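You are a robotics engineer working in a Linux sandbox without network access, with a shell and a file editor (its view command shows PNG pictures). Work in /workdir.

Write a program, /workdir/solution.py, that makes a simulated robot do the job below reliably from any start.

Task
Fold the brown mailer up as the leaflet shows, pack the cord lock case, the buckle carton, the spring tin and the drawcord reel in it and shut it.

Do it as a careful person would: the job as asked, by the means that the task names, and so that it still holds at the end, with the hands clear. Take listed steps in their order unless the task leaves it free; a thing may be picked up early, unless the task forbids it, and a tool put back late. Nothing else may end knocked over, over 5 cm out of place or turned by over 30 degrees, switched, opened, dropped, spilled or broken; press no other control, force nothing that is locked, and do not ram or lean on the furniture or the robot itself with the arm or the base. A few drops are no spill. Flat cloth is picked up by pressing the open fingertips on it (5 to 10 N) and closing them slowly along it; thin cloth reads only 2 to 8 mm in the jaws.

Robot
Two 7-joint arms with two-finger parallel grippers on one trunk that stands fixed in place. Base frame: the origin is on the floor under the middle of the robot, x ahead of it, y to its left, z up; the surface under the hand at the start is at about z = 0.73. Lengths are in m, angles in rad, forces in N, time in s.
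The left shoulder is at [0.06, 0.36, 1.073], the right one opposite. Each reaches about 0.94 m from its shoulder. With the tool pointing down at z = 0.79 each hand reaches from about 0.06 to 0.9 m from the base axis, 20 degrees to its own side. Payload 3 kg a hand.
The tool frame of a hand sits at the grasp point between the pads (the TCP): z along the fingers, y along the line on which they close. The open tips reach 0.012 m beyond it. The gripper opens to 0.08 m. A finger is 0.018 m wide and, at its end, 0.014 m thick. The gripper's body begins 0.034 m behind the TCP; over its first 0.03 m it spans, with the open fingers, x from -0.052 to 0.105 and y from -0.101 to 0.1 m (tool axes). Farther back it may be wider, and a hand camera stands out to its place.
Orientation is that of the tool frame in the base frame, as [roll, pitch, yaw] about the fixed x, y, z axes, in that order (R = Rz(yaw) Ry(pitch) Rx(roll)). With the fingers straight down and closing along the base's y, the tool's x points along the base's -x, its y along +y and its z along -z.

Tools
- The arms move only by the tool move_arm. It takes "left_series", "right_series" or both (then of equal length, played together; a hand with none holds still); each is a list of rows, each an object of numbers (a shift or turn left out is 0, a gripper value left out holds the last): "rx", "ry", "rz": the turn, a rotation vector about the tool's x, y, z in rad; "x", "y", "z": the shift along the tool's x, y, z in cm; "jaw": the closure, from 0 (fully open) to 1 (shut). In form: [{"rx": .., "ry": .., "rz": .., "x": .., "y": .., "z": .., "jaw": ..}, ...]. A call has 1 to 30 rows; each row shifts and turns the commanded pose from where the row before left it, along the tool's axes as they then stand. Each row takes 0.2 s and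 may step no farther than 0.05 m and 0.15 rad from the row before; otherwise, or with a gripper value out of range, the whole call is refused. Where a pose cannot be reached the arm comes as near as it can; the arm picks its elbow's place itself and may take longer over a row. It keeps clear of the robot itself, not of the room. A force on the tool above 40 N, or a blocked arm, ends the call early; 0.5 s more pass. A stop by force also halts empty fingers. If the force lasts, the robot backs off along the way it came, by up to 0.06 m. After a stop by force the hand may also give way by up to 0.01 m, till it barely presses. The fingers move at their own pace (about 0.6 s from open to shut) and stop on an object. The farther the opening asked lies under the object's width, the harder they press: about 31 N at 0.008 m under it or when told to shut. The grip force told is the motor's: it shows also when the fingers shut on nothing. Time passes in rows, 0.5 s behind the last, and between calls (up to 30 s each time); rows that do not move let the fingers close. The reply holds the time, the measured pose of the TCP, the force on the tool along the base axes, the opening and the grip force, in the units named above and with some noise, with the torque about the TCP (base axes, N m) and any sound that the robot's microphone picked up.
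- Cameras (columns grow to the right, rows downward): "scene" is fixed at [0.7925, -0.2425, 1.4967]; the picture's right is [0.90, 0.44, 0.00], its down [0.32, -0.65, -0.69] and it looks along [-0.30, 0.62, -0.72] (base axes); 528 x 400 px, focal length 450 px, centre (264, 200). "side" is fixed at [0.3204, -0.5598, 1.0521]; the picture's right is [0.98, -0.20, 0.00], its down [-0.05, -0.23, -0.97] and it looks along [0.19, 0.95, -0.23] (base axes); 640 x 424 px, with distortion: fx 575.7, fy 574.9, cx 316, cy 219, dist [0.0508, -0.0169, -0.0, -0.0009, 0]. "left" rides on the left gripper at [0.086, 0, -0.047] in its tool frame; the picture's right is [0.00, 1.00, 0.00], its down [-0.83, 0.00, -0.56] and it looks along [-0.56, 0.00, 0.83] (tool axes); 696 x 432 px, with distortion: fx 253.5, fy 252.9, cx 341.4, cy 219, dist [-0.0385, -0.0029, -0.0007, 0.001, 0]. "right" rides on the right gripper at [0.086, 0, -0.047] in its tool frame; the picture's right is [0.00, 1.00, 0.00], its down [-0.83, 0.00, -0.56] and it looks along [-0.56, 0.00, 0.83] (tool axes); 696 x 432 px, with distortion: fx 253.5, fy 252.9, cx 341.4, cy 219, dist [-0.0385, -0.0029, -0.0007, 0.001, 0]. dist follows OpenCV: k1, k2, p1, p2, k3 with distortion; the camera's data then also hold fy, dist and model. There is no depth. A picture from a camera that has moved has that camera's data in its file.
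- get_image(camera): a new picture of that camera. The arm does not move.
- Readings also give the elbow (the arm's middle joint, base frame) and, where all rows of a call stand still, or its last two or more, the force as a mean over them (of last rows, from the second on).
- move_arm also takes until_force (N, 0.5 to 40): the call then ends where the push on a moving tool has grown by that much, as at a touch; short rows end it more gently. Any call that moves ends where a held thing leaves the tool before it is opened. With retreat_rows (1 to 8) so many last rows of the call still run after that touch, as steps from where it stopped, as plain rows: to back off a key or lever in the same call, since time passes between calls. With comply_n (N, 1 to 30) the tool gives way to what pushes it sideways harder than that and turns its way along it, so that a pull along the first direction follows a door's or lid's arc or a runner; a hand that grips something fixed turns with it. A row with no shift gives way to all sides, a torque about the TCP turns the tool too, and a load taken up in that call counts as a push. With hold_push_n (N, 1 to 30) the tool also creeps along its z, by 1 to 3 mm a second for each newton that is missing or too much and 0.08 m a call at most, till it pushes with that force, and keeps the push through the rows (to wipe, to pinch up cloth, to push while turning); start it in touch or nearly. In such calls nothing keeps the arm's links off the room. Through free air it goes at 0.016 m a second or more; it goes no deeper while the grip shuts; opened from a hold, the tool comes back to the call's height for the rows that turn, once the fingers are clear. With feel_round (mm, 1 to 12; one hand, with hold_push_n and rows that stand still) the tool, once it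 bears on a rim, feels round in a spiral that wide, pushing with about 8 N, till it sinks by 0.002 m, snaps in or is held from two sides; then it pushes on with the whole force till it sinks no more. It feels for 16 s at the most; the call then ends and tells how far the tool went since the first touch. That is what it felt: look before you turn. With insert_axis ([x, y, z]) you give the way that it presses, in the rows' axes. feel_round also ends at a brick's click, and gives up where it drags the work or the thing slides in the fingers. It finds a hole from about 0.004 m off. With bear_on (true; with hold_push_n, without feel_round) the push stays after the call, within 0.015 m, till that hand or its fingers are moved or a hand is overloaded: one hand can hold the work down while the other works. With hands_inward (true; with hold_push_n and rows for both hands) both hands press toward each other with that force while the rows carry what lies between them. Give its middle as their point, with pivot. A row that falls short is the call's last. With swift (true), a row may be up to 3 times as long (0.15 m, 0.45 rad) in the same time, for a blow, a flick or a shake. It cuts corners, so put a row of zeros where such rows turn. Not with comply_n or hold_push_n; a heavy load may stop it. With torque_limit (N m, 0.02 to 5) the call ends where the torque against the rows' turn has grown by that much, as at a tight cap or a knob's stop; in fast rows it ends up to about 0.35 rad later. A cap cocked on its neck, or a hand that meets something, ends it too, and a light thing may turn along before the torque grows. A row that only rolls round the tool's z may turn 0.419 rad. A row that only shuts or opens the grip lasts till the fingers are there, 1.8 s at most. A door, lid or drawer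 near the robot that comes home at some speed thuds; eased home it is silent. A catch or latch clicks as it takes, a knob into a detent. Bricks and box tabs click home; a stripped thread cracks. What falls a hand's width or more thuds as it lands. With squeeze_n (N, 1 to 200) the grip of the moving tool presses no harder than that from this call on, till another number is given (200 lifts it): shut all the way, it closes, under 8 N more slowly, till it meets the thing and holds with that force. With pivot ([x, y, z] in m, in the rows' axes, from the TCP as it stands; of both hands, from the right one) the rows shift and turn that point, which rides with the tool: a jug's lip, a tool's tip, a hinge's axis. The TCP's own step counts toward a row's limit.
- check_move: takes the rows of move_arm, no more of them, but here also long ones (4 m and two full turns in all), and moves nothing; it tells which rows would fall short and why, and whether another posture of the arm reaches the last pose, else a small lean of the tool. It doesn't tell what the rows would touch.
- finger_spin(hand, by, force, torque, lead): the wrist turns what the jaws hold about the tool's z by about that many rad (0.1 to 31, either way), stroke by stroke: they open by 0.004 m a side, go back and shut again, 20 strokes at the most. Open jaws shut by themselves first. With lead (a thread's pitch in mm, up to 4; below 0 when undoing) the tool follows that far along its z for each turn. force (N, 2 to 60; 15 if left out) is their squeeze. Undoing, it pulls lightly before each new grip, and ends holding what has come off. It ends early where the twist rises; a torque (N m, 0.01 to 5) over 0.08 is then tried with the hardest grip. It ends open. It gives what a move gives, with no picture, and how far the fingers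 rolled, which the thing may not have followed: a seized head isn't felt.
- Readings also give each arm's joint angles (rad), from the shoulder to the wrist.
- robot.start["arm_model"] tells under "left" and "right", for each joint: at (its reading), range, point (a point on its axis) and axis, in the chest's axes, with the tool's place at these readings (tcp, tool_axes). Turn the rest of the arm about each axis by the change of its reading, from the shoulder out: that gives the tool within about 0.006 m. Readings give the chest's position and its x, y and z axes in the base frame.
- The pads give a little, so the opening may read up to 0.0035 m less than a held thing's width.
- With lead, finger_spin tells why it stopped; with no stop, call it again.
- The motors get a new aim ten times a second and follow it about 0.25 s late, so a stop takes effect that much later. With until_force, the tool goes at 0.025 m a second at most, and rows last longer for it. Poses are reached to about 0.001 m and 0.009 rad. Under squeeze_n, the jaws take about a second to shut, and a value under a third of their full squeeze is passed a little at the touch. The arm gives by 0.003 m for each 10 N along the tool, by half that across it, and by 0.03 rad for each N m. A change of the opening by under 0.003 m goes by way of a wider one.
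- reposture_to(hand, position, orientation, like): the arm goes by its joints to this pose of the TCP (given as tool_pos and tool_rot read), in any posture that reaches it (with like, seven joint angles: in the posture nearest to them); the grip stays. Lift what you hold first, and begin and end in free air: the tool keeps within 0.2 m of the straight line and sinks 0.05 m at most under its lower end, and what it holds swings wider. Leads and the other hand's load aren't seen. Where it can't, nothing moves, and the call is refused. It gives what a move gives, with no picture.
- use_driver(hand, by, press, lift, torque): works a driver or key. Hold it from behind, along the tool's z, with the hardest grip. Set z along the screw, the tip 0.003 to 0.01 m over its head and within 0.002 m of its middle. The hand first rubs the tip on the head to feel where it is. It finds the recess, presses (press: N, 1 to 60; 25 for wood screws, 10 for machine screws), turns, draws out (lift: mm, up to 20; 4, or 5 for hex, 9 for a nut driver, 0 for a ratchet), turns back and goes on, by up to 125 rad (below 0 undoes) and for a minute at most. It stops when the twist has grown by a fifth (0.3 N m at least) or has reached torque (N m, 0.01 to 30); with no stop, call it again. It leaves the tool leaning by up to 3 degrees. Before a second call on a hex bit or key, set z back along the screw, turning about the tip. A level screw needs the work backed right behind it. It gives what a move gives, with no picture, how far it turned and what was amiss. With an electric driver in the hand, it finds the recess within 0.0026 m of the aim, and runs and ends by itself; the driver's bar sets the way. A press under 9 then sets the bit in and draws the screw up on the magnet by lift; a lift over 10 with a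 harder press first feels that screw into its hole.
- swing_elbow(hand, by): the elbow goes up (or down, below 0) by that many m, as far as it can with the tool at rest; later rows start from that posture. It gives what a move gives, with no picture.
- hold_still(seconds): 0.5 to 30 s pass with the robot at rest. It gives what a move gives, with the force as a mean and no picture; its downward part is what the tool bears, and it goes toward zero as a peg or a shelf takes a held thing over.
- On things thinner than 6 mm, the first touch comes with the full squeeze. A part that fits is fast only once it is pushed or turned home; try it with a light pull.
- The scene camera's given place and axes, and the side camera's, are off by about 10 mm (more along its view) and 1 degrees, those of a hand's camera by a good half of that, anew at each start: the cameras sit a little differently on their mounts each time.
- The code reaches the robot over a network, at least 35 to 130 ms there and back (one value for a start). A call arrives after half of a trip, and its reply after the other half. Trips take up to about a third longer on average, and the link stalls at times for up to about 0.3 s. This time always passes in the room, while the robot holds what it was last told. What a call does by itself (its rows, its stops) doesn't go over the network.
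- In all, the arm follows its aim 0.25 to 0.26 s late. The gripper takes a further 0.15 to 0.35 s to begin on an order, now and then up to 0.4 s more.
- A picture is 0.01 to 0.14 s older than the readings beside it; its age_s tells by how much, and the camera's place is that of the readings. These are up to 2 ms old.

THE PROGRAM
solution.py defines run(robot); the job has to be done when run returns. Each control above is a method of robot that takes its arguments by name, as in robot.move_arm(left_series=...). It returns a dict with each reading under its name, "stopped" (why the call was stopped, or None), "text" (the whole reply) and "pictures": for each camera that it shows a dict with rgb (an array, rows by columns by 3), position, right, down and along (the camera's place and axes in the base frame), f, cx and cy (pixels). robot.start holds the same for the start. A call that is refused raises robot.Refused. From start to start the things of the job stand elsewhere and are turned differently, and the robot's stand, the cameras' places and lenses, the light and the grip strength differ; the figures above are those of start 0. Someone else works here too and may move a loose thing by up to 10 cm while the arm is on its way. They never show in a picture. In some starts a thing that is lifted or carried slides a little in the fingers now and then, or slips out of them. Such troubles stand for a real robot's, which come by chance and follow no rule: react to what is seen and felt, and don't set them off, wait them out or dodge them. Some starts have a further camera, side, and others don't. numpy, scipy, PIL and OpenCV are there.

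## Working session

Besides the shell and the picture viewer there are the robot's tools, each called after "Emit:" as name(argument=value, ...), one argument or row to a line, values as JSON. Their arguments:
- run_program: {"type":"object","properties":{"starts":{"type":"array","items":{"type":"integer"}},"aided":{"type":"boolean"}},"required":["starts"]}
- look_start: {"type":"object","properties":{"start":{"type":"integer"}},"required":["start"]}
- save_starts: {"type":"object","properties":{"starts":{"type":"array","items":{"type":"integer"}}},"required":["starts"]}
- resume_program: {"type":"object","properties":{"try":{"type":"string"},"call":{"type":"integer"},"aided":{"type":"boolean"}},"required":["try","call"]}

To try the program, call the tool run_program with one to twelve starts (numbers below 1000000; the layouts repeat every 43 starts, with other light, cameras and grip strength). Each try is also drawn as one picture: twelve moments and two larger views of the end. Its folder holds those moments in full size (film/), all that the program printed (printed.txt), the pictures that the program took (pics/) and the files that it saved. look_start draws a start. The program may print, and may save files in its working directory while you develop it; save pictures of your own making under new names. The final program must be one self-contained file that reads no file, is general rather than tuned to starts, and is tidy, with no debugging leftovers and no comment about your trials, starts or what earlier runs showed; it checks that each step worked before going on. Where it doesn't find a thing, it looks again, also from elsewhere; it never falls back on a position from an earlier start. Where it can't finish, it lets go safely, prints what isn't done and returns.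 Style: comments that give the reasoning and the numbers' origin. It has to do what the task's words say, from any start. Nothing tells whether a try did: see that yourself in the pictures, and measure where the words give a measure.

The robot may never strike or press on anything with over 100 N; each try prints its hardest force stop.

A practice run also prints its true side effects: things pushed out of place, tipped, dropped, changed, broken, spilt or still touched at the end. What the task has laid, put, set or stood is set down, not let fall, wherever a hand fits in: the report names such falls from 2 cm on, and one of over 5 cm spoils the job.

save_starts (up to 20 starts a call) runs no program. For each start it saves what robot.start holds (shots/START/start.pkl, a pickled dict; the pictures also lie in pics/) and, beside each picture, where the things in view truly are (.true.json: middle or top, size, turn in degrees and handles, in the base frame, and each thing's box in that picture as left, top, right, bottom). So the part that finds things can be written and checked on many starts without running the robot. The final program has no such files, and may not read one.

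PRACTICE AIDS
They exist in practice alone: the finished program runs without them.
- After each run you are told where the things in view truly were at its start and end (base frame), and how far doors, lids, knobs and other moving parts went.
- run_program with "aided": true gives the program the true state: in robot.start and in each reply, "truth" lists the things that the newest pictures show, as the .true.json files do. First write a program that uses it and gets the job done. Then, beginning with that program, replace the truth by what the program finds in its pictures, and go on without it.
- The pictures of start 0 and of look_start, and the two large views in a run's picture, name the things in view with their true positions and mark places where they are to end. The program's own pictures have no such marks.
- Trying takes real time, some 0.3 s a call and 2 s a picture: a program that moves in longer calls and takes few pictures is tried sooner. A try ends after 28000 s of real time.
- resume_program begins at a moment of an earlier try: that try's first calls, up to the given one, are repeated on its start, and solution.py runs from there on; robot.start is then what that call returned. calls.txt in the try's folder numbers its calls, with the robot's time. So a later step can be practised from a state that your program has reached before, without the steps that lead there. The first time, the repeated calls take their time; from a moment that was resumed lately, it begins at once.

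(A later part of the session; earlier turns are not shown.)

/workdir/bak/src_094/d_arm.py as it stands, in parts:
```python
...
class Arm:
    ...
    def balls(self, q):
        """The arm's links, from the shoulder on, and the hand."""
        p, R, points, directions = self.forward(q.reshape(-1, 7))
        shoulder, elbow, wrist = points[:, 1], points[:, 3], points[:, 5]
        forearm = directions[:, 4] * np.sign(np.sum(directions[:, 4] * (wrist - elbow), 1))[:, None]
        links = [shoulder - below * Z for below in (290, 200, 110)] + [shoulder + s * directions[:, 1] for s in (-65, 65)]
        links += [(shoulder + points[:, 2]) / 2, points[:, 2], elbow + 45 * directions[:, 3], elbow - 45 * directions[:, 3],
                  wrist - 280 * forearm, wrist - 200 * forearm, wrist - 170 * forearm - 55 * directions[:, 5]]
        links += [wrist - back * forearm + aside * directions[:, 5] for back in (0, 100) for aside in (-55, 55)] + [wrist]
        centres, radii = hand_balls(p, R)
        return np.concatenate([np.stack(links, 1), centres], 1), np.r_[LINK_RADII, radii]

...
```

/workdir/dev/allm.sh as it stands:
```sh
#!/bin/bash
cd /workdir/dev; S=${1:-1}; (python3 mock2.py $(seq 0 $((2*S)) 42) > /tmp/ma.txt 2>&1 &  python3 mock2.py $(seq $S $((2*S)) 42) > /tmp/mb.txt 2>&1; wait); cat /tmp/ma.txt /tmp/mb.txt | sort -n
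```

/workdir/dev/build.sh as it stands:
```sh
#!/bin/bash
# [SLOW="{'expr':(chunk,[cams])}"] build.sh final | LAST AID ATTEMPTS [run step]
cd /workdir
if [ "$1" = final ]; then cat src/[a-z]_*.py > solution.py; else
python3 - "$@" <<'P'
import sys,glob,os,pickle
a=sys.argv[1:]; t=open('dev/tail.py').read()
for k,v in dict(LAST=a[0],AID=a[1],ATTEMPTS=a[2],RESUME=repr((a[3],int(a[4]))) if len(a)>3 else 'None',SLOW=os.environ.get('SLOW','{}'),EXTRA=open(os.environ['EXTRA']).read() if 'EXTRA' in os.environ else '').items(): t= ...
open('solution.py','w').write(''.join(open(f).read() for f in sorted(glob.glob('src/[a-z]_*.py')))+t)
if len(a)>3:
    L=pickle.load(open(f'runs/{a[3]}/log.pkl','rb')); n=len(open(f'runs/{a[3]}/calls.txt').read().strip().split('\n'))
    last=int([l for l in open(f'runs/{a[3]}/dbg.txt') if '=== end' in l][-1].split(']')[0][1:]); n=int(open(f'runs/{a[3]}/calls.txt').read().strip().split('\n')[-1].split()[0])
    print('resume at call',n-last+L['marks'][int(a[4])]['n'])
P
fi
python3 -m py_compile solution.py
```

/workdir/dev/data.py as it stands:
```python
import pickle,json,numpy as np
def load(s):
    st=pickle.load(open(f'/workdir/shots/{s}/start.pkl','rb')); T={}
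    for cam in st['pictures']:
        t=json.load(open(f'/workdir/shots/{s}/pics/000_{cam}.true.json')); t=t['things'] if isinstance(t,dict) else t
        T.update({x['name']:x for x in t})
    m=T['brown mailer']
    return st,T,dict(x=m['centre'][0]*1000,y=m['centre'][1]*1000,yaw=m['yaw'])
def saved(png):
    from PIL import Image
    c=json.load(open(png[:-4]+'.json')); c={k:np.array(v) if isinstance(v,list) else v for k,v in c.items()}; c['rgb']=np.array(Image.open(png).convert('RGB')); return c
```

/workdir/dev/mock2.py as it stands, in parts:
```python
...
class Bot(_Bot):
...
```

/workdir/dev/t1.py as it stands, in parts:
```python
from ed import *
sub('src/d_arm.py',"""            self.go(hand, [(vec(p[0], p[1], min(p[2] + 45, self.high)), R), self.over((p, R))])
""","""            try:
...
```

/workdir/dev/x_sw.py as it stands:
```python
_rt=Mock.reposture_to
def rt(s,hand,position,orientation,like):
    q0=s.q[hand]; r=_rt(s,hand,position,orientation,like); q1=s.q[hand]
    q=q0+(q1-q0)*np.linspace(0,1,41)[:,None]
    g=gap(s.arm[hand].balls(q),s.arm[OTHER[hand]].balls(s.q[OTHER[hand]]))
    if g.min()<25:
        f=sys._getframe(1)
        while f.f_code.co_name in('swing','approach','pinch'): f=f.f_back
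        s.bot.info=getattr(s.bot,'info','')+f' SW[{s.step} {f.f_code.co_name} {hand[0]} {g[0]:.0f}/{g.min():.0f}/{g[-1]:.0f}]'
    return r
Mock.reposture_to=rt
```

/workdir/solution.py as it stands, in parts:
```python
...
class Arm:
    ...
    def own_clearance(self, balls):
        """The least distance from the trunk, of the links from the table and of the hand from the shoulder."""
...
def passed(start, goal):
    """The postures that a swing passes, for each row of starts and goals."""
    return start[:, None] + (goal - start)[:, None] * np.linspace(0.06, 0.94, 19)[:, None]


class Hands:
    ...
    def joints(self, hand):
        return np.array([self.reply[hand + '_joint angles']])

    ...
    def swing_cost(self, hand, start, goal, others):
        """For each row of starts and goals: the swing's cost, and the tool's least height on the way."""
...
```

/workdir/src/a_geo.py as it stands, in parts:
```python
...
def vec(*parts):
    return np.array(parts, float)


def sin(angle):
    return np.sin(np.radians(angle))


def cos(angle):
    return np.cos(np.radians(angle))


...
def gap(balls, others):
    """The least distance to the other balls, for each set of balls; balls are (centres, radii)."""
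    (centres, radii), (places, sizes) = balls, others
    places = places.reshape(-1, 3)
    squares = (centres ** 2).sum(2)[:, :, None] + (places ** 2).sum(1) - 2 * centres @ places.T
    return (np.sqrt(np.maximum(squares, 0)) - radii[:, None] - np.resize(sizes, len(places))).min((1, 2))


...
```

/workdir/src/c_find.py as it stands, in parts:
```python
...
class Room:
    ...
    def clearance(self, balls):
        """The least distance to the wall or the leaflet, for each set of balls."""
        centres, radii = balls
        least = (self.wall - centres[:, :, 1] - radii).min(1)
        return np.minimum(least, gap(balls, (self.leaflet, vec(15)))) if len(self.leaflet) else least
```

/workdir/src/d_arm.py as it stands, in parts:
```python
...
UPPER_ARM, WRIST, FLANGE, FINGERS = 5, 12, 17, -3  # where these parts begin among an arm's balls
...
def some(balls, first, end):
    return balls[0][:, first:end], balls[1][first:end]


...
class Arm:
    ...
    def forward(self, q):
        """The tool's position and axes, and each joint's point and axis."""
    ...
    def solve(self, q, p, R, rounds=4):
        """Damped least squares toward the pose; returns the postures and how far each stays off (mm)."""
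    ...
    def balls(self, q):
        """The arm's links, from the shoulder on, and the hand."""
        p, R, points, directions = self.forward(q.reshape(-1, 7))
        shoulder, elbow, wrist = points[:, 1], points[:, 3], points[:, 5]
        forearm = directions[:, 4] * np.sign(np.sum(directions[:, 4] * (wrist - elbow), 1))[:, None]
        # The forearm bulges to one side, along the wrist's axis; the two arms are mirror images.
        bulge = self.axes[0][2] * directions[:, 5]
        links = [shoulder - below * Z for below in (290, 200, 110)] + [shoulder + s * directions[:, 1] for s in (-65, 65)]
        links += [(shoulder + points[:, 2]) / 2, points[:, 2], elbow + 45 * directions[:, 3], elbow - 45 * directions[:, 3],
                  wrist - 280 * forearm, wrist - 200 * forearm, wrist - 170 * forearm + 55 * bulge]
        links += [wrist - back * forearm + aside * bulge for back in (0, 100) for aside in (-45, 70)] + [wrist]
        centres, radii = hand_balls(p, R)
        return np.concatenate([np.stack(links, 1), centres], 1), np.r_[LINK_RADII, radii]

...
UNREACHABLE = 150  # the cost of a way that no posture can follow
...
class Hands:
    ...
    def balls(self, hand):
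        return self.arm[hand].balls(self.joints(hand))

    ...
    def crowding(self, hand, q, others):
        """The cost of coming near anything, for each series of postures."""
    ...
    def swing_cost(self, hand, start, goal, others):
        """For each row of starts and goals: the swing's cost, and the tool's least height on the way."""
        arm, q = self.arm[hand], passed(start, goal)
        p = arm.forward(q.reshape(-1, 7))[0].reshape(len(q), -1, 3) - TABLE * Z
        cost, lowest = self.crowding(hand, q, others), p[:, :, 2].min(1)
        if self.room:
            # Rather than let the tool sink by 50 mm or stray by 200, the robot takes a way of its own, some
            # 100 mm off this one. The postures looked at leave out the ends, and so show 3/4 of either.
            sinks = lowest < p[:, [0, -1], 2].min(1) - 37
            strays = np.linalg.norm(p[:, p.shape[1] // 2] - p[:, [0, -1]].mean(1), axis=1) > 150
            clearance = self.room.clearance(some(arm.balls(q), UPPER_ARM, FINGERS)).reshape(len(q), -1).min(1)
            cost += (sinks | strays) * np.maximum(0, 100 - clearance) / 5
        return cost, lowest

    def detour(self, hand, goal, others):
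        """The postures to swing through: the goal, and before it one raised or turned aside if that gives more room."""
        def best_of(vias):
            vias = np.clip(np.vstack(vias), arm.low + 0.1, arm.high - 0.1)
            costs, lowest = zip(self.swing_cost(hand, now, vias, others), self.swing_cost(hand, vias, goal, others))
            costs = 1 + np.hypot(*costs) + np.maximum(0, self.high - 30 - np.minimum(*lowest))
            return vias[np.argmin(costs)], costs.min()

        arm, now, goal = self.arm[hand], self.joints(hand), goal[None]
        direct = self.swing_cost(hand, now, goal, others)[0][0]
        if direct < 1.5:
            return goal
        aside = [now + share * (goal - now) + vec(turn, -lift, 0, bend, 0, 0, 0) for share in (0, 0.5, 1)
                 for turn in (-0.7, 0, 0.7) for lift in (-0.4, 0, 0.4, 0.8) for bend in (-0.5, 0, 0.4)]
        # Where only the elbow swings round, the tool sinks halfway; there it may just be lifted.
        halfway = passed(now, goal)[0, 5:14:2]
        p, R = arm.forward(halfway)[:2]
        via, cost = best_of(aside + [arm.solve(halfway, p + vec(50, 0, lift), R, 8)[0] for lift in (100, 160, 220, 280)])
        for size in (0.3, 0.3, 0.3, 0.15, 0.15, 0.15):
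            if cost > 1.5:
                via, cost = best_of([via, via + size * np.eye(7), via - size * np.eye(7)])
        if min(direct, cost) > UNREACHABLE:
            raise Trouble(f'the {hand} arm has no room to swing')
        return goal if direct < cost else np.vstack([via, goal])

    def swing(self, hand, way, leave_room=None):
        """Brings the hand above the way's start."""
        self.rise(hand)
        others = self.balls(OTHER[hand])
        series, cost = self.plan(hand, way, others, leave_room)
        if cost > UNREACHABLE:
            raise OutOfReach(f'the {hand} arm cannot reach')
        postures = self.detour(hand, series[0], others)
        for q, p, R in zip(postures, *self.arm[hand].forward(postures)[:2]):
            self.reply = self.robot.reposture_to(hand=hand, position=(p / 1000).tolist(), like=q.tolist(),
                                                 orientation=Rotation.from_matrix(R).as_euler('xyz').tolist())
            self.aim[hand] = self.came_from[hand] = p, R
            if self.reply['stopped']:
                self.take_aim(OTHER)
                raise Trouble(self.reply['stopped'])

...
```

```bash
cd /workdir; python3 - <<'P'
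f='src/d_arm.py'; t=open(f).read()
old="for back in (0, 100) for aside in (-45, 70)]"
assert old in t; t=t.replace(old,"for back in (0, 100) for aside in (-55, 55)]")
old="""        cost, lowest = self.crowding(hand, q, others), p[:, :, 2].min(1)
        if self.room:
"""
new="""        cost, lowest, balls = self.crowding(hand, q, others), p[:, :, 2].min(1), arm.balls(q)
        if others:
            # A swing is fast and cannot be relied on to stop short of the other arm, so it gets a wider berth.
            apart = gap(balls, others).reshape(len(q), -1).min(1)
            cost += np.maximum(0, 35 - apart) / 2 + UNREACHABLE * (apart < 0)
        if self.room:
"""
assert old in t; t=t.replace(old,new)
old="self.room.clearance(some(arm.balls(q), UPPER_ARM, FINGERS)).reshape(len(q), -1).min(1)"
assert old in t; t=t.replace(old,"self.room.clearance(some(balls, UPPER_ARM, FINGERS)).reshape(len(q), -1).min(1)")
open(f,'w').write(t)
P
sed -i 's/g.min()<25/g.min()<33/' dev/x_sw.py
time X=x_sw.py dev/allm.sh > /tmp/m_new2.txt; cat /tmp/m_new2.txt
```

```text
0 X420/490 Y124 sim 643 cpu 16 [c]   3:c11 5:c13s0.02j0.6 7:c56s0.01
1 X420/490 Y84 sim 628 cpu 14 [c]   7:c41s0.00 8:g3
2 X420/505 Y36 sim 651 cpu 16 [sd]   0:c16 3:c13 7:c19
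3 X420/490 Y188 sim 686 cpu 17 [cb]  SW[2 raise_front r 191/32/32]  3:c14 5:c15s0.00 7:c94s0.02
4 X420/490 Y34 sim 645 cpu 15 [b]   1:c10 3:c13 7:c25 8:c11 11:c14
5 X382/490 Y134 sim 654 cpu 20 [sd]  SW[2 raise_front l 339/14/31]  3:c16 5:c15s0.00j0.6 7:c62s0.00 9:c11
6 X407/490 Y136 sim 651 cpu 18 [b]   3:c13 5:c15s0.00j0.6 7:c63s0.00 12:c57
7 X396/490 Y124 sim 658 cpu 18 [cb]  SW[2 raise_front r 250/29/29]  1:c13 3:c14 5:c13s0.02j0.6 7:c57s0.01 9:c10 11:c12
8 X420/490 Y78 sim 628 cpu 19 []  SW[2 raise_front r 422/24/24] SW[2 park r 24/24/404]  2:c15g11 7:c39s0.00 8:g4
9 X420/490 Y82 sim 622 cpu 17 []   7:c41s0.00 8:g4
10 X404/490 Y32 sim 621 cpu 15 []  SW[2 raise_front r 211/29/29] SW[2 park r 32/32/270]  3:c14 7:c25 8:c11
11 X420/490 Y26 sim 656 cpu 17 [d]   3:c14 7:c24 8:c12
12 X377/490 Y142 sim 605 cpu 14 []   3:c15 5:c15s0.00j0.6 7:c66s0.02
13 X420/490 Y24 sim 620 cpu 15 []   3:c14 7:c24 8:c13
14 X420/490 Y30 sim 648 cpu 15 [b]  SW[2 raise_front r 72/24/24] SW[2 park r 23/23/242]  0:c12 3:c14 7:c24 8:c11
15 X429/529 Y78 sim 647 cpu 23 [bd]   7:c19 8:g10
16 X398/490 Y30 sim 622 cpu 17 []   3:c14 5:c13 7:c24 8:c11
17 X420/501 Y28 sim 639 cpu 16 [b]   3:c14 7:c19 8:c10g2
18 X393/490 Y24 sim 662 cpu 15 [sb]   1:c11r1 3:c14 5:c19s0.00 6:s0.00j0.7 7:c24 8:c12 12:c14
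19 X420/490 Y132 sim 650 cpu 16 [cb]   3:c11 5:c11j0.6 7:c61s0.00
20 X412/490 Y128 sim 626 cpu 16 []  SW[2 raise_front r 264/27/27] SW[2 park r 26/26/442] SW[9 pick l 408/32/32] SW[9 pick l 32/32/239]  3:c12 5:c15s0.00j0.6 7:c58s0.00 9:c72s0.02
21 X415/490 Y82 sim 619 cpu 12 []   3:c11 7:c41s0.00 8:g4
22 X420/490 Y40 sim 627 cpu 14 []  SW[2 raise_front r 211/23/23]  3:c13 7:c26 8:c11g11
23 X443/543 Y82 sim 623 cpu 14 []  SW[2 raise_front r 247/31/31]  7:c15 8:g8
24 X389/490 Y34 sim 648 cpu 16 [c]  SW[2 raise_front r 216/22/22] SW[2 park r 31/31/206]  0:c15s0.00 3:c14 5:c20 7:c25 8:c11
25 X420/490 Y132 sim 630 cpu 12 [b]   3:c12 5:c12j0.6 7:c61s0.00
26 X420/490 Y30 sim 625 cpu 13 []   3:c14 7:c24 8:c11
27 X345/480 Y84 sim 641 cpu 14 [d]   3:c19 5:c18s0.00 6:s0.00 7:c45s0.00 8:g1
28 X420/490 Y36 sim 643 cpu 14 [c]  SW[2 raise_front r 251/28/28]  3:c13 7:c25 8:c11
29 X420/490 Y26 sim 654 cpu 15 [sd]   0:c12 1:c12 3:c14 7:c24 8:c12 12:c13
30 X350/485 Y82 sim 634 cpu 14 [s]   3:c19 5:c19s0.00 6:s0.00 7:c42s0.00 8:g3
31 X420/490 Y86 sim 642 cpu 17 [s]   5:c10 7:c42s0.00 8:g3
32 X420/490 Y32 sim 627 cpu 14 []  SW[2 park r 41/32/420]  0:c11 3:c13 7:c25 8:c11
33 X420/490 Y128 sim 636 cpu 15 [s]   3:c11 5:c12s0.03j0.6 7:c58s0.00
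34 X429/529 Y84 sim 635 cpu 12 [b]   7:c21 8:g9
35 X420/490 Y40 sim 656 cpu 14 [cb]   0:c16 3:c13 7:c26 8:c11g11
36 X420/493 Y20 sim 620 cpu 11 []   0:c10 3:c14 7:c22 8:c12g3
37 X420/491 Y132 sim 620 cpu 14 []   3:c12 5:c11j0.6 7:c60s0.00
38 X420/490 Y82 sim 652 cpu 15 [d]   7:c41s0.00 8:g4
39 X398/490 Y124 sim 630 cpu 15 [b]   3:c14 5:c15s0.00j0.6 7:c57s0.01 10:c19s0.00
40 X420/490 Y28 sim 644 cpu 18 [b]   0:c11 3:c14 7:c24 8:c11
41 X403/490 Y84 sim 638 cpu 17 []   3:c13 7:c41s0.00 8:g3 12:c16
42 X410/490 Y32 sim 656 cpu 17 [sd]   0:c16 1:c12 3:c14 7:c25 8:c11 11:c31s0.02
real	5m35.705s
user	10m41.528s
sys	0m17.137s
```

```bash
cd /workdir; grep -n "def lift_edge" -B32 -A110 src/g_fold.py; cd dev; LAST=2 X=x_sw.py python3 mock2.py -v 5
```

```text
5-# So whatever has to stay up by itself is bent well beyond its place. Waypoints are in the mailer's frame.
6-
7-def turned_round(way):
8-    """The same waypoints with the camera on the other side of the fingers."""
9-    return [(w[0], w[1] @ np.diag([-1.0, -1.0, 1.0]), *w[2:]) for w in way]
10-
11-
12-def variants():
13-    """The ways of doing a thing from either side, with the camera either way round."""
14-    return [lambda way, side=side, turn=turn: turn(on_side(side, way)) for side in (1, -1) for turn in (list, turned_round)]
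15-
16-
17-# The corners of the shut fingertips' end, in the tool frame.
18-TIP_CORNERS = np.array([(x, y, TIP) for x in (-9, 9) for y in (-13.5, 13.5)])
19-
20-
21-def wedge(turn, roll, tilt, y, z):
22-    """The shut fingertips before the front wall, with their foremost corner at y and their lowest at z."""
23-    R = rot(X, tilt) @ rot(Y, roll) @ rot(Z, turn) @ down(-Y)
24-    corners = TIP_CORNERS @ R.T
25-    return vec(35, y - corners[:, 1].max(), z - corners[:, 2].min()), R, 0
26-
27-
28-def under_front(angle, reach):
29-    """The leaning fingertips' foremost corner on the front wall's outside, at this reach from its crease."""
30-    return wedge(0, 0, 25, -55.5 - reach * cos(angle) - HALF_CARD * sin(angle), reach * sin(angle) - 7.6)
31-
32-
33-WRIGGLE = [wedge(*w) for w in ((-8, 5, 3, -109.5, 0), (-8, 11, 5, -109, 0), (0, 11, 6, -109, 0), (8, 11, 7, -108.5, 0),
34-                               (8, 8, 15, -107.5, 0), (8, 4, 24, -105, 0), (4, 0, 25, -102, 3))]
35-
36-
37:def lift_edge(bot, hand, variant):
38-    """The fingertips are too blunt to slip under card that lies flat. So one is pressed against the edge (at
39-    y = -113) and carries it up by friction as the hand rolls; the hand then swivels the other in below it."""
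40-    bot.go(hand, variant([wedge(-8, 0, 2, -121, 4)]), step=8)
41-    bot.go(hand, variant([wedge(-8, 0, 2, -120, 0)] * 2 + [wedge(-8, 0, 2, -109.5, 0)]), step=2, again=0)
42-    # Where the edge is as seen, it holds the hand back by 3 mm; the rest is what the look was off by.
43-    off = 0
44-    while off < 6 and bot.short(hand)[1] + 3 > 1.2:
45-        bot.shift(hand, 2 * Y, step=2, again=0)
46-        off += 2
47-    off += bot.short(hand)[1] + 3
48-    bot.go(hand, variant([moved(w, y=off) for w in WRIGGLE]), step=1.5, turn=0.035, again=0)
49-    # The edge may stay caught on the fingertips' corner. So it is only lifted till it will rest 30 mm high.
50-    bot.go(hand, variant([under_front(a, np.interp(a, [20, 35, 65], [49, 48, 52])) for a in range(20, 66, 5)]), step=6)
51-    bot.go(hand, variant([under_front(*p) for p in ((45, 52), (25, 54), (18, 70))]), step=12)
52-
53-
54-def share_out(bot, works, holds):
55-    """Which hand does the work, and in which variant and by which of the ways, while the other holds.
56-
57-    works and holds are lists of (cost, way).
58-    """
59-    options = []
60-    for worker in OTHER:
61-        bot.set_frame(worker, bot.state)
62-        for extra, work in works:
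63-            for variant in variants():
64-                q, cost = bot.plan(worker, variant(work))
65-                # An awkward posture of one arm matters less than the two crowding each other.
66-                options.append(((cost + extra) / 2, q, worker, variant, variant(work)))
67-    least, best = UNREACHABLE, None
68-    for cost, q, worker, variant, work in sorted(options, key=lambda option: option[0]):
69-        for extra, hold in holds:
70-            if cost + extra < least:
71-                swept = bot.arm[worker].balls(q)
72-                total = cost + extra + bot.plan(OTHER[worker], variant(hold), None, swept)[1]
73-                if total < least:
74-                    least, best = total, (worker, variant, work, variant(hold), swept)
75-    if not best:
76-        raise Trouble('the arms cannot reach it together')
77-    return best
78-
79-
80-def raise_front(bot):
81-    """One hand holds the blank down; the other works its fingertips under the front wall and pushes it over."""
82-    rest = bot.state.get('front', 0)
83-    if rest > 44:
84-        return
85-    push = [under_front(14, 68)] + [under_front(a, 42) for a in range(22, 108, 5)]
86-    way = [wedge(-8, 0, 2, -124, 20), *WRIGGLE, push[8], push[-1], under_front(30, 85)]
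87-    # Where the holding arm passes above it, the working hand comes and goes by the side.
88-    works = [(cost, [moved(way[0], *aside), *way, moved(way[-1], *aside)]) for cost, aside in ((0, ()), (1.5, (90, -30, 40)))]
89-    # The holding fingertips touch at z = 18, behind the rising wall. Out of line with the push, they let the blank swivel.
90-    holds = [(abs(x - 35) / 14, [(vec(x, y, z), lean(away, tilt) @ down(camera * away), 78) for z in (50, 23, 14)])
91-             for x, y, away in ((35, 40, Y), (35, 72, X), (35, 72, -X), (0, 40, Y), (75, 72, X), (-5, 72, -X), (-40, 72, -X), (-75, 72, -X))
92-             for tilt, camera in ((25, 1), (25, -1), (38, -1))]
93-    worker, variant, work, hold, swept = share_out(bot, works, holds)
94-    holder = OTHER[worker]
95-    bot.approach(holder, hold, swept)
96-    bot.holding[holder] = 'base'
97-    bot.go(holder, hold[1:2], step=15)
98-    bot.go(holder, hold[2:], step=4)
99-    bot.press(holder, 28)
100-    # Leaning, it has pushed the blank along; drawn back a little, it is ready to take the other hand's push.
101-    bot.shift(holder, -1.5 * Y)
102-    bot.approach(worker, work)
103-    bot.go(worker, work[1:2])
104-    bot.expect({'front': max(rest, 20)})
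105-    if rest < 22:
106-        lift_edge(bot, worker, variant)
107-    bot.go(worker, variant(push), step=7)
108-    bot.wait(3)
109-    bot.go(worker, variant(push[:1:-3]) + work[-2:], step=15)
110-    bot.rise(worker)
111-    bot.check(worker, {'front': (55, 44, 80)})
112-    bot.park(worker)
113-    bot.release(holder)
114-    bot.rise(holder)
115-
116-
117-def front_grip(angle, lift=0, opening=None, up=50, x=63, tilt=25):
118-    """The jaws on the front wall, which stands at this angle; the hand leans outward along the wall."""
119-    Q = rot(X, 90 - angle)
120-    return vec(x, -55.5, HALF_CARD + lift) + Q @ Z * up, Q @ lean(X, tilt) @ down(X), opening
121-
122-
123-def rocked(state, way):
124-    """Waypoints on the front wall, where the lid's weight has rocked the base up about the back crease."""
125-    Q, hinge = rot(X, -state.get('base', 0)), vec(0, 55.5, HALF_CARD)
126-    return [(hinge + Q @ (p - hinge), Q @ R, opening) for p, R, opening in way]
127-
128-
129-def pinch(bot, hand, way, kind, leave_room=None):
130-    """Comes in along the way's first two waypoints and shuts the jaws on the card."""
131-    bot.approach(hand, way, leave_room)
132-    bot.holding[hand] = kind
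133-    bot.go(hand, way[1:2], step=15)
134-    bot.grip(hand, 0)
135-    still_pinched(bot, hand)
136-
137-
138-def still_pinched(bot, hand):
139-    if not 1.5 < bot.width(hand) < 8:
140-        raise Trouble(f'the {hand} hand has no hold of the {bot.holding[hand]}')
141-
142-
143-def carry_places(start, goal, step=20):
144-    """The places that the blank passes, turning about its middle (y = 80), which goes straight."""
145-    def middle(place):
146-        return vec(place['x'] - 80 * sin(place['yaw']), place['y'] + 80 * cos(place['yaw']))
147-
0 finding the things sim 18 cpu 1.9 cost 4.0 gap 107 room 32 slack 0.22 jump 0.00
      swing pick left 10 n17 slack 0.13@ 15 3 q6 0.29 jump 0.54 own 15@0 room 161@0 gap 225@ 12 8 13 [-1.1 -0.8  1.1  2.9  0.9  0.9 -0.2] [-2.  -0.4  2.2  2.8  1.2  0.3 -0.1]
1 making room sim 30 cpu 1.7 cost 9.6 gap 171 room 39 slack 0.14 jump 0.50
2 raising the front wall sim 56 cpu 5.5 cost 8.7 gap 15 room 39 slack 0.10 jump 0.29
5 X382/490 Y134 sim 104 cpu 9 [sd]  SW[2 raise_front l 339/14/31] 
```

```bash
cd /workdir; python3 - <<'P'
f='src/d_arm.py'; t=open(f).read()
old="""        p, R = arm.forward(halfway)[:2]
        via, cost = best_of(aside + [arm.solve(halfway, p + vec(50, 0, lift), R, 8)[0] for lift in (100, 160, 220, 280)])
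"""
new="""        lifted = [shifted(halfway, vec(50, 0, lift)) for lift in (100, 160, 220, 280)]
        # Where the hand begins or ends under the other arm, it may come or go by the side.
        beside = [shifted(np.vstack([now, goal]), 150 * vec(cos(a), sin(a), 0)) for a in range(0, 360, 45)]
        via, cost = best_of(aside + lifted + beside)
"""
assert old in t; t=t.replace(old,new)
old="""            return vias[np.argmin(costs)], costs.min()

"""
new="""            return vias[np.argmin(costs)], costs.min()

        def shifted(q, shift):
            p, R = arm.forward(q)[:2]
            return arm.solve(q, p + shift, R, 8)[0]

"""
assert old in t; t=t.replace(old,new)
open(f,'w').write(t)
P
cd dev; sed -i 's/g.min()<33/g.min()<min(33,g[0]-2,g[-1]-2)/' x_sw.py; (LAST=4 X=x_sw.py python3 mock2.py 5 8 14 24 20 > /tmp/o1.txt 2>&1 & LAST=4 X=x_sw.py python3 mock2.py 3 7 10 22 28  > /tmp/o2.txt 2>&1; wait); cat /tmp/o1.txt /tmp/o2.txt; cd ..; dev/build.sh final
```

```text
5 X382/490 Y134 sim 199 cpu 12 [sd]  SW[2 raise_front l 339/14/31]  3:c16
8 X420/490 Y78 sim 170 cpu 11 []   2:c15g11
14 X420/490 Y30 sim 183 cpu 8 [b]   0:c12 3:c14
24 X389/490 Y34 sim 185 cpu 8 [c]   0:c15s0.00 3:c14
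20 X412/490 Y128 sim 164 cpu 8 []   3:c12
3 X420/490 Y188 sim 228 cpu 11 [cb]   3:c14
7 X396/490 Y124 sim 198 cpu 10 [cb]   1:c13 3:c14
10 X404/490 Y32 sim 163 cpu 7 []   3:c14
22 X420/490 Y40 sim 169 cpu 8 []   3:c13
28 X420/490 Y36 sim 185 cpu 9 [c]   3:c13
```

```bash
cd /workdir; cp bak/solution_095.py solution.py; cd dev; cat x_sw.py > x_sw2.py; cat >> x_sw2.py <<'P'
_det=Bot.detour
def det(s,hand,goal,others):
    r=_det(s,hand,goal,others)
    if s.robot.step==2:
        a=s.arm[hand]; Q=np.vstack([s.joints(hand),r]); print(hand,'high',s.high,'direct',s.swing_cost(hand,Q[:1],Q[-1:],others))
        for q0,q1 in zip(Q,Q[1:]):
            q=passed(q0[None],q1[None])[0]; b=a.balls(q); print('  ',q0,q1,s.swing_cost(hand,q0[None],q1[None],others),'\n    gap',gap(b,others).round(),'\n    room',s.room.clearance(some(b,UPPER_ARM,FINGERS)).round(),'\n    own',a.own_clearance(b).round(),a.forward(np.array([q0,q1]))[0])
    return r
Bot.detour=det
P
LAST=2 X=x_sw2.py python3 mock2.py 5
```

```text
right high 200 direct (array([0.]), array([164.4]))
   [ 0.5 -0.3 -0.1  2.5 -0.   1.  -1.1] [-0.2  0.8  1.2  1.9 -0.8  1.  -2.2] (array([0.]), array([164.4])) 
    gap [293. 286. 280. 272. 266. 260. 256. 253. 249. 239. 229. 220. 212. 204. 196. 188. 182. 176. 173.] 
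    room [313. 304. 297. 289. 283. 277. 274. 271. 268. 258. 250. 243. 238. 235. 233. 233. 234. 238. 243.] 
    own [203. 194. 188. 183. 180. 180. 181. 184. 189. 196. 204. 213. 223. 234. 246. 259. 272. 285. 299.] [[ 439.1 -171.8 1040. ]
 [ 469.2   90.5  930. ]]
left high 200 direct (array([258.5]), array([104.2]))
   [ 1.6  0.4 -1.9  2.6  0.6  0.7 -2.3] [ 0.5 -1.   0.5  2.2  0.1  0.3 -1. ] (array([5.9]), array([170.1])) 
    gap [220. 199. 173. 142. 112.  75.  48.  44.  56.  72. 109. 151. 186. 223. 268. 289. 308. 330. 339.] 
    room [ 70.  99. 131. 165. 184. 169. 154. 141. 129. 117. 108. 100.  93.  89.  87.  86.  89.  93.  99.] 
    own [166. 186. 202. 213. 223. 233. 241. 249. 257. 263. 270. 276. 272. 249. 226. 197. 154. 107.  61.] [[ 455.   499.   930. ]
 [ 170.   -28.  1577.4]]
   [ 0.5 -1.   0.5  2.2  0.1  0.3 -1. ] [ 0.5 -0.2  0.5  2.7  0.1  0.6 -2.1] (array([13.]), array([232.1])) 
    gap [334. 300. 267. 235. 205. 176. 150. 127. 108.  86.  67.  46.  33.  27.  18.  19.  22.  17.  15.] 
    room [110. 114. 117. 121. 125. 129. 133. 138. 142. 147. 152. 157. 162. 167. 172. 177. 183. 188. 193.] 
    own [ 11.  17.  25.  35.  46.  58.  68.  72.  77.  82.  88.  92.  95.  98. 102. 106. 110. 114. 118.] [[ 170.   -28.  1577.4]
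 [ 306.7   24.9  930. ]]
left high 200 direct (array([227.1]), array([220.7]))
   [ 1.  -0.2 -0.1  2.7 -0.   0.6 -1.8] [ 1.  -0.6 -0.1  2.9 -0.   0.6 -1.8] (array([0.]), array([203.6])) 
    gap [ 48.  50.  53.  56.  60.  63.  66.  70.  73.  77.  81.  84.  88.  92.  96. 100. 103. 106. 109.] 
    room [176. 171. 165. 160. 155. 150. 145. 140. 135. 130. 125. 120. 115. 110. 106. 101.  96.  92.  87.] 
    own [141. 142. 143. 142. 140. 139. 138. 137. 136. 136. 135. 134. 134. 134. 133. 133. 133. 133. 133.] [[299.4  21.9 930. ]
 [252.   78.  968.9]]
   [ 1.  -0.6 -0.1  2.9 -0.   0.6 -1.8] [-0.4 -0.8  0.   2.2  0.   1.7 -0.4] (array([0.]), array([255.8])) 
    gap [ 86.  72.  65.  66.  78.  84.  99. 121. 148. 178. 208. 235. 262. 285. 309. 333. 339. 339. 339.] 
    room [ 87.  92.  96.  97. 100. 103. 107. 112. 119. 126. 133. 142. 151. 161. 164. 149. 125. 102.  83.] 
    own [147. 155. 163. 171. 179. 187. 196. 205. 214. 224. 231. 221. 212. 202. 191. 180. 170. 158. 147.] [[ 252.    78.   968.9]
 [ 330.   480.  1290. ]]
5 X382/490 Y134 sim 104 cpu 9 [sd]  SW[2 raise_front l 339/14/31] 
```

```bash
cd /workdir; python3 - <<'P'
f='src/d_arm.py'; t=open(f).read()
def rep(a,b):
    global t
    assert a in t,a; t=t.replace(a,b)
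rep('''    def detour(self, hand, goal, others):
        """The postures to swing through: the goal, and before it one raised or turned aside if that gives more room."""
''','''    def detour(self, hand, now, goal, others, refine=True):
        """The postures to swing through: the goal, and before it some raised or turned aside if that gives more room."""
''')
rep("        arm, now, goal = self.arm[hand], self.joints(hand), goal[None]\n","        arm = self.arm[hand]\n")
rep("            return vias[np.argmin(costs)], costs.min()\n","            return vias[[np.argmin(costs)]], costs.min()\n")
rep("""        if min(direct, cost) > UNREACHABLE:
""","""        if refine and 5 < cost < direct:
            return np.vstack([self.detour(hand, *leg, others, refine=False) for leg in ((now, via), (via, goal))])
        if min(direct, cost) > UNREACHABLE:
""")
rep("self.detour(hand, series[0], others)","self.detour(hand, self.joints(hand), series[:1], others)")
open(f,'w').write(t)
f='dev/x_sw2.py'; t=open(f).read()
rep("def det(s,hand,goal,others):\n    r=_det(s,hand,goal,others)\n    if s.robot.step==2:","def det(s,hand,now,goal,others,refine=True):\n    r=_det(s,hand,now,goal,others,refine)\n    if s.robot.step==2 and refine:")
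open(f,'w').write(t)
P
grep -n "detour" src/*.py dev/tail.py; cd dev; LAST=2 X=x_sw2.py python3 mock2.py 5
```

```text
src/d_arm.py:342:        # A crowded swing to the start counts for little, since a detour can be taken.
src/d_arm.py:367:    def detour(self, hand, now, goal, others, refine=True):
src/d_arm.py:395:            return np.vstack([self.detour(hand, *leg, others, refine=False) for leg in ((now, via), (via, goal))])
src/d_arm.py:407:        postures = self.detour(hand, self.joints(hand), series[:1], others)
right high 200 direct (array([0.]), array([164.4]))
   [ 0.5 -0.3 -0.1  2.5 -0.   1.  -1.1] [-0.2  0.8  1.2  1.9 -0.8  1.  -2.2] (array([0.]), array([164.4])) 
    gap [293. 286. 280. 272. 266. 260. 256. 253. 249. 239. 229. 220. 212. 204. 196. 188. 182. 176. 173.] 
    room [313. 304. 297. 289. 283. 277. 274. 271. 268. 258. 250. 243. 238. 235. 233. 233. 234. 238. 243.] 
    own [203. 194. 188. 183. 180. 180. 181. 184. 189. 196. 204. 213. 223. 234. 246. 259. 272. 285. 299.] [[ 439.1 -171.8 1040. ]
 [ 469.2   90.5  930. ]]
left high 200 direct (array([258.5]), array([104.2]))
   [ 1.6  0.4 -1.9  2.6  0.6  0.7 -2.3] [ 2.3  0.  -1.9  2.1  0.6  0.7 -2.3] (array([0.]), array([207.2])) 
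    gap [236. 227. 219. 201. 182. 161. 141. 121. 104.  88.  75.  65.  59.  52.  50.  53.  51.  46.  45.] 
    room [ 59.  76.  94. 112. 132. 151. 172. 193. 206. 207. 210. 214. 213. 213. 214. 212. 210. 207. 205.] 
    own [145. 150. 155. 159. 160. 161. 162. 164. 166. 168. 171. 174. 176. 179. 182. 185. 188. 192. 195.] [[ 455.   499.   930. ]
 [ 592.4   77.1 1096.9]]
   [ 2.3  0.  -1.9  2.1  0.6  0.7 -2.3] [ 0.5 -1.   0.5  2.2  0.1  0.3 -1. ] (array([0.]), array([363.2])) 
    gap [ 43.  45.  49.  53.  66.  85. 103. 129. 161. 197. 235. 268. 291. 314. 335. 339. 339. 339. 339.] 
    room [191. 180. 168. 155. 142. 128. 115. 102.  90.  79.  70.  63.  57.  55.  55.  59.  66.  75.  87.] 
    own [214. 227. 241. 254. 266. 278. 290. 300. 309. 301. 291. 277. 254. 225. 193. 160. 125.  90.  54.] [[ 592.4   77.1 1096.9]
 [ 170.   -28.  1577.4]]
   [ 0.5 -1.   0.5  2.2  0.1  0.3 -1. ] [ 0.5 -0.6  0.2  2.9  0.1  1.2 -2.1] (array([0.]), array([230.])) 
    gap [333. 301. 271. 245. 223. 205. 193. 181. 171. 154. 126. 105.  95.  88.  85.  86.  93. 105. 120.] 
    room [108. 110. 111. 113. 115. 117. 119. 121. 123. 125. 127. 128. 130. 131. 132. 134. 135. 137. 138.] 
    own [ 19.  29.  41.  54.  68.  81.  95. 107. 117. 124. 132. 139. 146. 151. 155. 149. 127. 105.  84.] [[ 170.   -28.  1577.4]
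 [ 227.1  228.8  939.7]]
   [ 0.5 -0.6  0.2  2.9  0.1  1.2 -2.1] [ 0.5 -0.2  0.5  2.7  0.1  0.6 -2.1] (array([0.]), array([200.])) 
    gap [133. 129. 125. 119. 113. 106. 101.  96.  87.  78.  70.  63.  57.  52.  48.  45.  44.  44.  37.] 
    room [145. 149. 153. 157. 160. 162. 165. 167. 170. 173. 175. 178. 180. 183. 186. 189. 191. 194. 197.] 
    own [ 68.  77.  85.  93. 101. 109. 118. 126. 134. 143. 147. 144. 142. 139. 136. 134. 131. 129. 126.] [[227.1 228.8 939.7]
 [306.7  24.9 930. ]]
left high 200 direct (array([227.1]), array([220.7]))
   [ 1.  -0.2 -0.1  2.7 -0.   0.6 -1.8] [ 1.  -0.6 -0.1  2.9 -0.   0.6 -1.8] (array([0.]), array([203.6])) 
    gap [ 48.  50.  53.  56.  60.  63.  66.  70.  73.  77.  81.  84.  88.  92.  96. 100. 103. 106. 109.] 
    room [176. 171. 165. 160. 155. 150. 145. 140. 135. 130. 125. 120. 115. 110. 106. 101.  96.  92.  87.] 
    own [141. 142. 143. 142. 140. 139. 138. 137. 136. 136. 135. 134. 134. 134. 133. 133. 133. 133. 133.] [[299.4  21.9 930. ]
 [252.   78.  968.9]]
   [ 1.  -0.6 -0.1  2.9 -0.   0.6 -1.8] [-0.4 -0.8  0.   2.2  0.   1.7 -0.4] (array([0.]), array([255.8])) 
    gap [ 86.  72.  65.  66.  78.  84.  99. 121. 148. 178. 208. 235. 262. 285. 309. 333. 339. 339. 339.] 
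    room [ 87.  92.  96.  97. 100. 103. 107. 112. 119. 126. 133. 142. 151. 161. 164. 149. 125. 102.  83.] 
    own [147. 155. 163. 171. 179. 187. 196. 205. 214. 224. 231. 221. 212. 202. 191. 180. 170. 158. 147.] [[ 252.    78.   968.9]
 [ 330.   480.  1290. ]]
5 X382/490 Y134 sim 110 cpu 11 [sd]  
```

```bash
cd /workdir; dev/build.sh final; mkdir -p bak/src_101; cp src/* bak/src_101/; cp solution.py bak/solution_101.py; (X=x_sw.py nohup dev/allm.sh > /tmp/m_new3.txt 2>&1 &)
```

```text
(no output)
```

Emit:
run_program(
  starts=[263,275,276,277,278,279,280,281,282,283,284,306],
)

```text
start 263: the program ran to its end; ended at 864 s after 450 calls; force stops 2, the hardest at 40 N; side effects: none; picture: runs/101_start263/film.png
truly, at the start (base frame, m): brown mailer middle [0.419, 0.108, 0.731], turned -68.0 degrees; cord lock case middle [0.624, 0.379, 0.741], turned -35.0 degrees; brown mailer inside top [0.423, 0.11, 0.733], turned -68.0 degrees; buckle carton middle [0.571, 0.492, 0.74], turned 54.0 degrees; spring tin middle [0.387, 0.368, 0.74], turned 53.0 degrees; drawcord reel middle [0.531, 0.365, 0.74], turned 25.0 degrees; brown mailer right outer wall middle [0.466, -0.005, 0.731], turned to -0.0 degrees (shut 90.0, open 0.0); brown mailer right back ear middle [0.54, 0.034, 0.731], turned to 0.0 degrees (shut 90.0, open 0.0); brown mailer right wall top middle [0.479, -0.035, 0.731], turned to 0.0 degrees (shut 90.0, open 0.0); brown mailer back wall middle [0.498, 0.141, 0.731], turned to -0.0 degrees (shut 90.0, open 0.0); brown mailer right inner wall middle [0.491, -0.064, 0.731], turned to 0.0 degrees (shut 90.0, open 0.0); brown mailer right front ear middle [0.386, -0.029, 0.731], turned to -0.0 degrees (shut 90.0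, open 0.0); brown mailer right lid wing middle [0.614, 0.077, 0.731], turned to 0.0 degrees (shut 90.0, open 0.0); brown mailer front wall middle [0.342, 0.076, 0.731], turned to 0.0 degrees (shut 90.0, open 0.0); brown mailer lid middle [0.574, 0.172, 0.731], turned to -0.0 degrees (shut 90.0, open 0.0); liner ring middle [0.425, -0.165, 0.75], turned -90.0 degrees
truly, at the end (base frame, m): brown mailer middle [0.479, 0.131, 0.731], turned -90.0 degrees; cord lock case middle [0.508, 0.152, 0.744], turned 91.0 degrees; brown mailer inside top [0.483, 0.131, 0.733], turned -90.0 degrees; buckle carton middle [0.451, 0.091, 0.743], turned 90.0 degrees; spring tin middle [0.506, 0.09, 0.743], turned 147.0 degrees; drawcord reel middle [0.453, 0.164, 0.743], turned -50.0 degrees; brown mailer left wall top middle [0.479, 0.221, 0.79], turned to 86.9 degrees (shut 90.0, open 0.0); brown mailer right wall top middle [0.48, 0.041, 0.79], turned to 82.5 degrees (shut 90.0, open 0.0); brown mailer left lid wing middle [0.478, 0.211, 0.768], turned to 95.5 degrees (shut 90.0, open 0.0); brown mailer left outer wall middle [0.479, 0.225, 0.761], turned to 89.5 degrees (shut 90.0, open 0.0); brown mailer right lid wing middle [0.479, 0.051, 0.768], turned to 96.7 degrees (shut 90.0, open 0.0); brown mailer left inner wall middle [0.479, 0.217, 0.761], turned to 92.4 degrees (shut 90.0, open 0.0); brown mailer right outer wall middle [0.48, 0.037, 0.761], turned to 89.6 degrees (shut 90.0, open 0.0); brown mailer right inner wall middle [0.48, 0.045, 0.762], turned to 96.7 degrees (shut 90.0, open 0.0); brown mailer left front ear middle [0.447, 0.221, 0.76], turned to 89.5 degrees (shut 90.0, open 0.0); brown mailer left back ear middle [0.509, 0.221, 0.759], turned to 89.5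 degrees (shut 90.0, open 0.0)
truly, parts that move: brown mailer right outer wall turns from 90 (shut) to 0 (open) degrees: -0 at the start, -0.2 to 91.1 on the way, 89.6 at the end; brown mailer right back ear turns from 90 (shut) to 0 (open) degrees: 0 at the start, 0 to 143.1 on the way, 89.5 at the end; brown mailer right wall top turns from 90 (shut) to 0 (open) degrees: 0 at the start, -0.5 to 97.8 on the way, 82.5 at the end; brown mailer back wall turns from 90 (shut) to 0 (open) degrees: -0 at the start, -0.1 to 91.3 on the way, 91.3 at the end; brown mailer right inner wall turns from 90 (shut) to 0 (open) degrees: 0 at the start, 0 to 110.2 on the way, 96.7 at the end; brown mailer right front ear turns from 90 (shut) to 0 (open) degrees: -0 at the start, -0 to 92.4 on the way, 89.5 at the end; brown mailer right lid wing turns from 90 (shut) to 0 (open) degrees: 0 at the start, -1.5 to 172 on the way, 96.7 at the end; brown mailer front wall turns from 90 (shut) to 0 (open) degrees: 0 at the start, 0 to 124.8 on the way, 89 at the end
raising the front wall: stopped in row 4 (left hand): the force on the tool passed its limit at 40 N (the readings are from after the stop); the commanded pose is now the measured one
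raising the front wall: stopped in row 6 (right hand): the force on the tool passed its limit at 40 N (the readings are from after the stop); the commanded pose is now the measured one
bending the right wing: the right wing stands at 71 degrees
The mailer is folded, packed and shut.

start 275: the program ran to its end; ended at 703 s after 361 calls; force stops 0; side effects: none; picture: runs/101_start275/film.png
truly, at the start (base frame, m): brown mailer middle [0.532, 0.079, 0.731], turned -78.0 degrees; cord lock case middle [0.432, 0.371, 0.741], turned -41.0 degrees; brown mailer inside top [0.536, 0.079, 0.733], turned -78.0 degrees; buckle carton middle [0.791, 0.434, 0.74], turned 77.0 degrees; spring tin middle [0.58, 0.374, 0.74], turned -37.0 degrees; drawcord reel middle [0.639, 0.307, 0.74], turned 178.0 degrees; brown mailer right back ear middle [0.636, -0.017, 0.731], turned to 0.0 degrees (shut 90.0, open 0.0); brown mailer right wall top middle [0.563, -0.073, 0.731], turned to 0.0 degrees (shut 90.0, open 0.0); brown mailer right outer wall middle [0.556, -0.042, 0.731], turned to -0.0 degrees (shut 90.0, open 0.0); brown mailer right inner wall middle [0.569, -0.104, 0.731], turned to 0.0 degrees (shut 90.0, open 0.0); brown mailer right lid wing middle [0.717, 0.011, 0.731], turned to 0.0 degrees (shut 90.0, open 0.0); brown mailer back wall middle [0.615, 0.095, 0.731], turned to -0.0 degrees (shut 90.0, open 0.0); brown mailer right front ear middle [0.473, -0.05, 0.731], turned to -0.0 degrees (shut 90.0, open 0.0); brown mailer lid middle [0.696, 0.112, 0.731], turned to -0.0 degrees (shut 90.0, open 0.0); brown mailer front wall middle [0.449, 0.062, 0.731], turned to 0.0 degrees (shut 90.0, open 0.0); liner ring middle [0.525,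 -0.265, 0.75], turned -90.0 degrees
truly, at the end (base frame, m): brown mailer middle [0.48, 0.036, 0.731], turned -90.0 degrees; cord lock case middle [0.509, 0.058, 0.744], turned -90.0 degrees; brown mailer inside top [0.484, 0.036, 0.733], turned -90.0 degrees; buckle carton middle [0.457, -0.004, 0.743], turned 90.0 degrees; spring tin middle [0.506, -0.009, 0.743], turned 30.0 degrees; drawcord reel middle [0.455, 0.069, 0.743], turned -153.0 degrees; brown mailer left wall top middle [0.479, 0.126, 0.79], turned to 86.9 degrees (shut 90.0, open 0.0); brown mailer right wall top middle [0.48, -0.055, 0.79], turned to 82.6 degrees (shut 90.0, open 0.0); brown mailer left lid wing middle [0.483, 0.116, 0.768], turned to 94.4 degrees (shut 90.0, open 0.0); brown mailer left outer wall middle [0.479, 0.129, 0.761], turned to 89.5 degrees (shut 90.0, open 0.0); brown mailer right lid wing middle [0.484, -0.044, 0.768], turned to 97.1 degrees (shut 90.0, open 0.0); brown mailer left inner wall middle [0.479, 0.122, 0.761], turned to 92.4 degrees (shut 90.0, open 0.0); brown mailer right outer wall middle [0.48, -0.058, 0.761], turned to 89.5 degrees (shut 90.0, open 0.0); brown mailer left back ear middle [0.512, 0.126, 0.76], turned to 89.5 degrees (shut 90.0, open 0.0); brown mailer right inner wall middle [0.48, -0.051, 0.762], turned to 96.6 degrees (shut 90.0, open 0.0); brown mailer left front ear middle [0.448, 0.126, 0.759], turned to 89.5 degrees (shut 90.0, open 0.0)
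truly, parts that move: brown mailer right back ear turns from 90 (shut) to 0 (open) degrees: 0 at the start, 0 to 143.8 on the way, 89.5 at the end; brown mailer right wall top turns from 90 (shut) to 0 (open) degrees: 0 at the start, -0.5 to 91.9 on the way, 82.6 at the end; brown mailer right outer wall turns from 90 (shut) to 0 (open) degrees: -0 at the start, -0 to 93.6 on the way, 89.5 at the end; brown mailer right inner wall turns from 90 (shut) to 0 (open) degrees: 0 at the start, 0 to 110 on the way, 96.6 at the end; brown mailer right lid wing turns from 90 (shut) to 0 (open) degrees: 0 at the start, -1.4 to 172 on the way, 97.1 at the end; brown mailer back wall turns from 90 (shut) to 0 (open) degrees: -0 at the start, -0.1 to 91.3 on the way, 87.4 at the end; brown mailer right front ear turns from 90 (shut) to 0 (open) degrees: -0 at the start, -0 to 97.8 on the way, 89.5 at the end; brown mailer lid turns from 90 (shut) to 0 (open) degrees: -0 at the start, -0.8 to 93 on the way, 93 at the end
The mailer is folded, packed and shut.

start 276: the program ran to its end; ended at 741 s after 400 calls; force stops 0; side effects: none; picture: runs/101_start276/film.png
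truly, at the start (base frame, m): brown mailer middle [0.334, 0.074, 0.731], turned -91.0 degrees; cord lock case middle [0.643, 0.242, 0.741], turned -78.0 degrees; brown mailer inside top [0.338, 0.074, 0.733], turned -91.0 degrees; buckle carton middle [0.492, 0.298, 0.74], turned -152.0 degrees; spring tin middle [0.603, 0.522, 0.74], turned -121.0 degrees; drawcord reel middle [0.393, 0.359, 0.74], turned -154.0 degrees; brown mailer tuck flap middle [0.58, 0.071, 0.731], turned to -0.0 degrees (shut 90.0, open 0.0); brown mailer right lid wing middle [0.501, -0.031, 0.731], turned to 0.0 degrees (shut 90.0, open 0.0); brown mailer lid middle [0.501, 0.072, 0.731], turned to -0.0 degrees (shut 90.0, open 0.0); brown mailer back wall middle [0.418, 0.073, 0.731], turned to -0.0 degrees (shut 90.0, open 0.0); brown mailer right back ear middle [0.416, -0.042, 0.731], turned to 0.0 degrees (shut 90.0, open 0.0); mailer leaflet middle [0.833, 0.024, 0.863], turned -85.0 degrees; brown mailer left lid wing middle [0.503, 0.175, 0.731], turned to 0.0 degrees (shut 90.0, open 0.0); brown mailer left inner wall middle [0.335, 0.26, 0.731], turned to 0.0 degrees (shut 90.0, open 0.0); brown mailer left back ear middle [0.418, 0.187, 0.731], turned to 0.0 degrees (shut 90.0, open 0.0); brown mailer right outer wall middle [0.332, -0.049, 0.731], turned to -0.0 degrees (shut 90.0, open 0.0)
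truly, at the end (base frame, m): brown mailer middle [0.491, 0.03, 0.731], turned -89.0 degrees; cord lock case middle [0.522, 0.053, 0.744], turned 91.0 degrees; brown mailer inside top [0.495, 0.03, 0.733], turned -89.0 degrees; buckle carton middle [0.469, -0.01, 0.743], turned -89.0 degrees; spring tin middle [0.52, -0.014, 0.743], turned -82.0 degrees; drawcord reel middle [0.467, 0.063, 0.743], turned -63.0 degrees; brown mailer right wall top middle [0.493, -0.06, 0.79], turned to 82.7 degrees (shut 90.0, open 0.0); brown mailer left wall top middle [0.489, 0.12, 0.79], turned to 87.6 degrees (shut 90.0, open 0.0); brown mailer left lid wing middle [0.496, 0.11, 0.767], turned to 95.0 degrees (shut 90.0, open 0.0); brown mailer right lid wing middle [0.499, -0.049, 0.767], turned to 96.1 degrees (shut 90.0, open 0.0); brown mailer right outer wall middle [0.493, -0.063, 0.761], turned to 89.5 degrees (shut 90.0, open 0.0); brown mailer left outer wall middle [0.489, 0.124, 0.761], turned to 89.5 degrees (shut 90.0, open 0.0); brown mailer right inner wall middle [0.493, -0.056, 0.762], turned to 96.5 degrees (shut 90.0, open 0.0); brown mailer left inner wall middle [0.489, 0.117, 0.761], turned to 91.7 degrees (shut 90.0, open 0.0); brown mailer right front ear middle [0.461, -0.06, 0.759], turned to 89.5 degrees (shut 90.0, open 0.0); brown mailer left front ear middle [0.458, 0.12, 0.759], turned to 89.5 degrees (shut 90.0, open 0.0)
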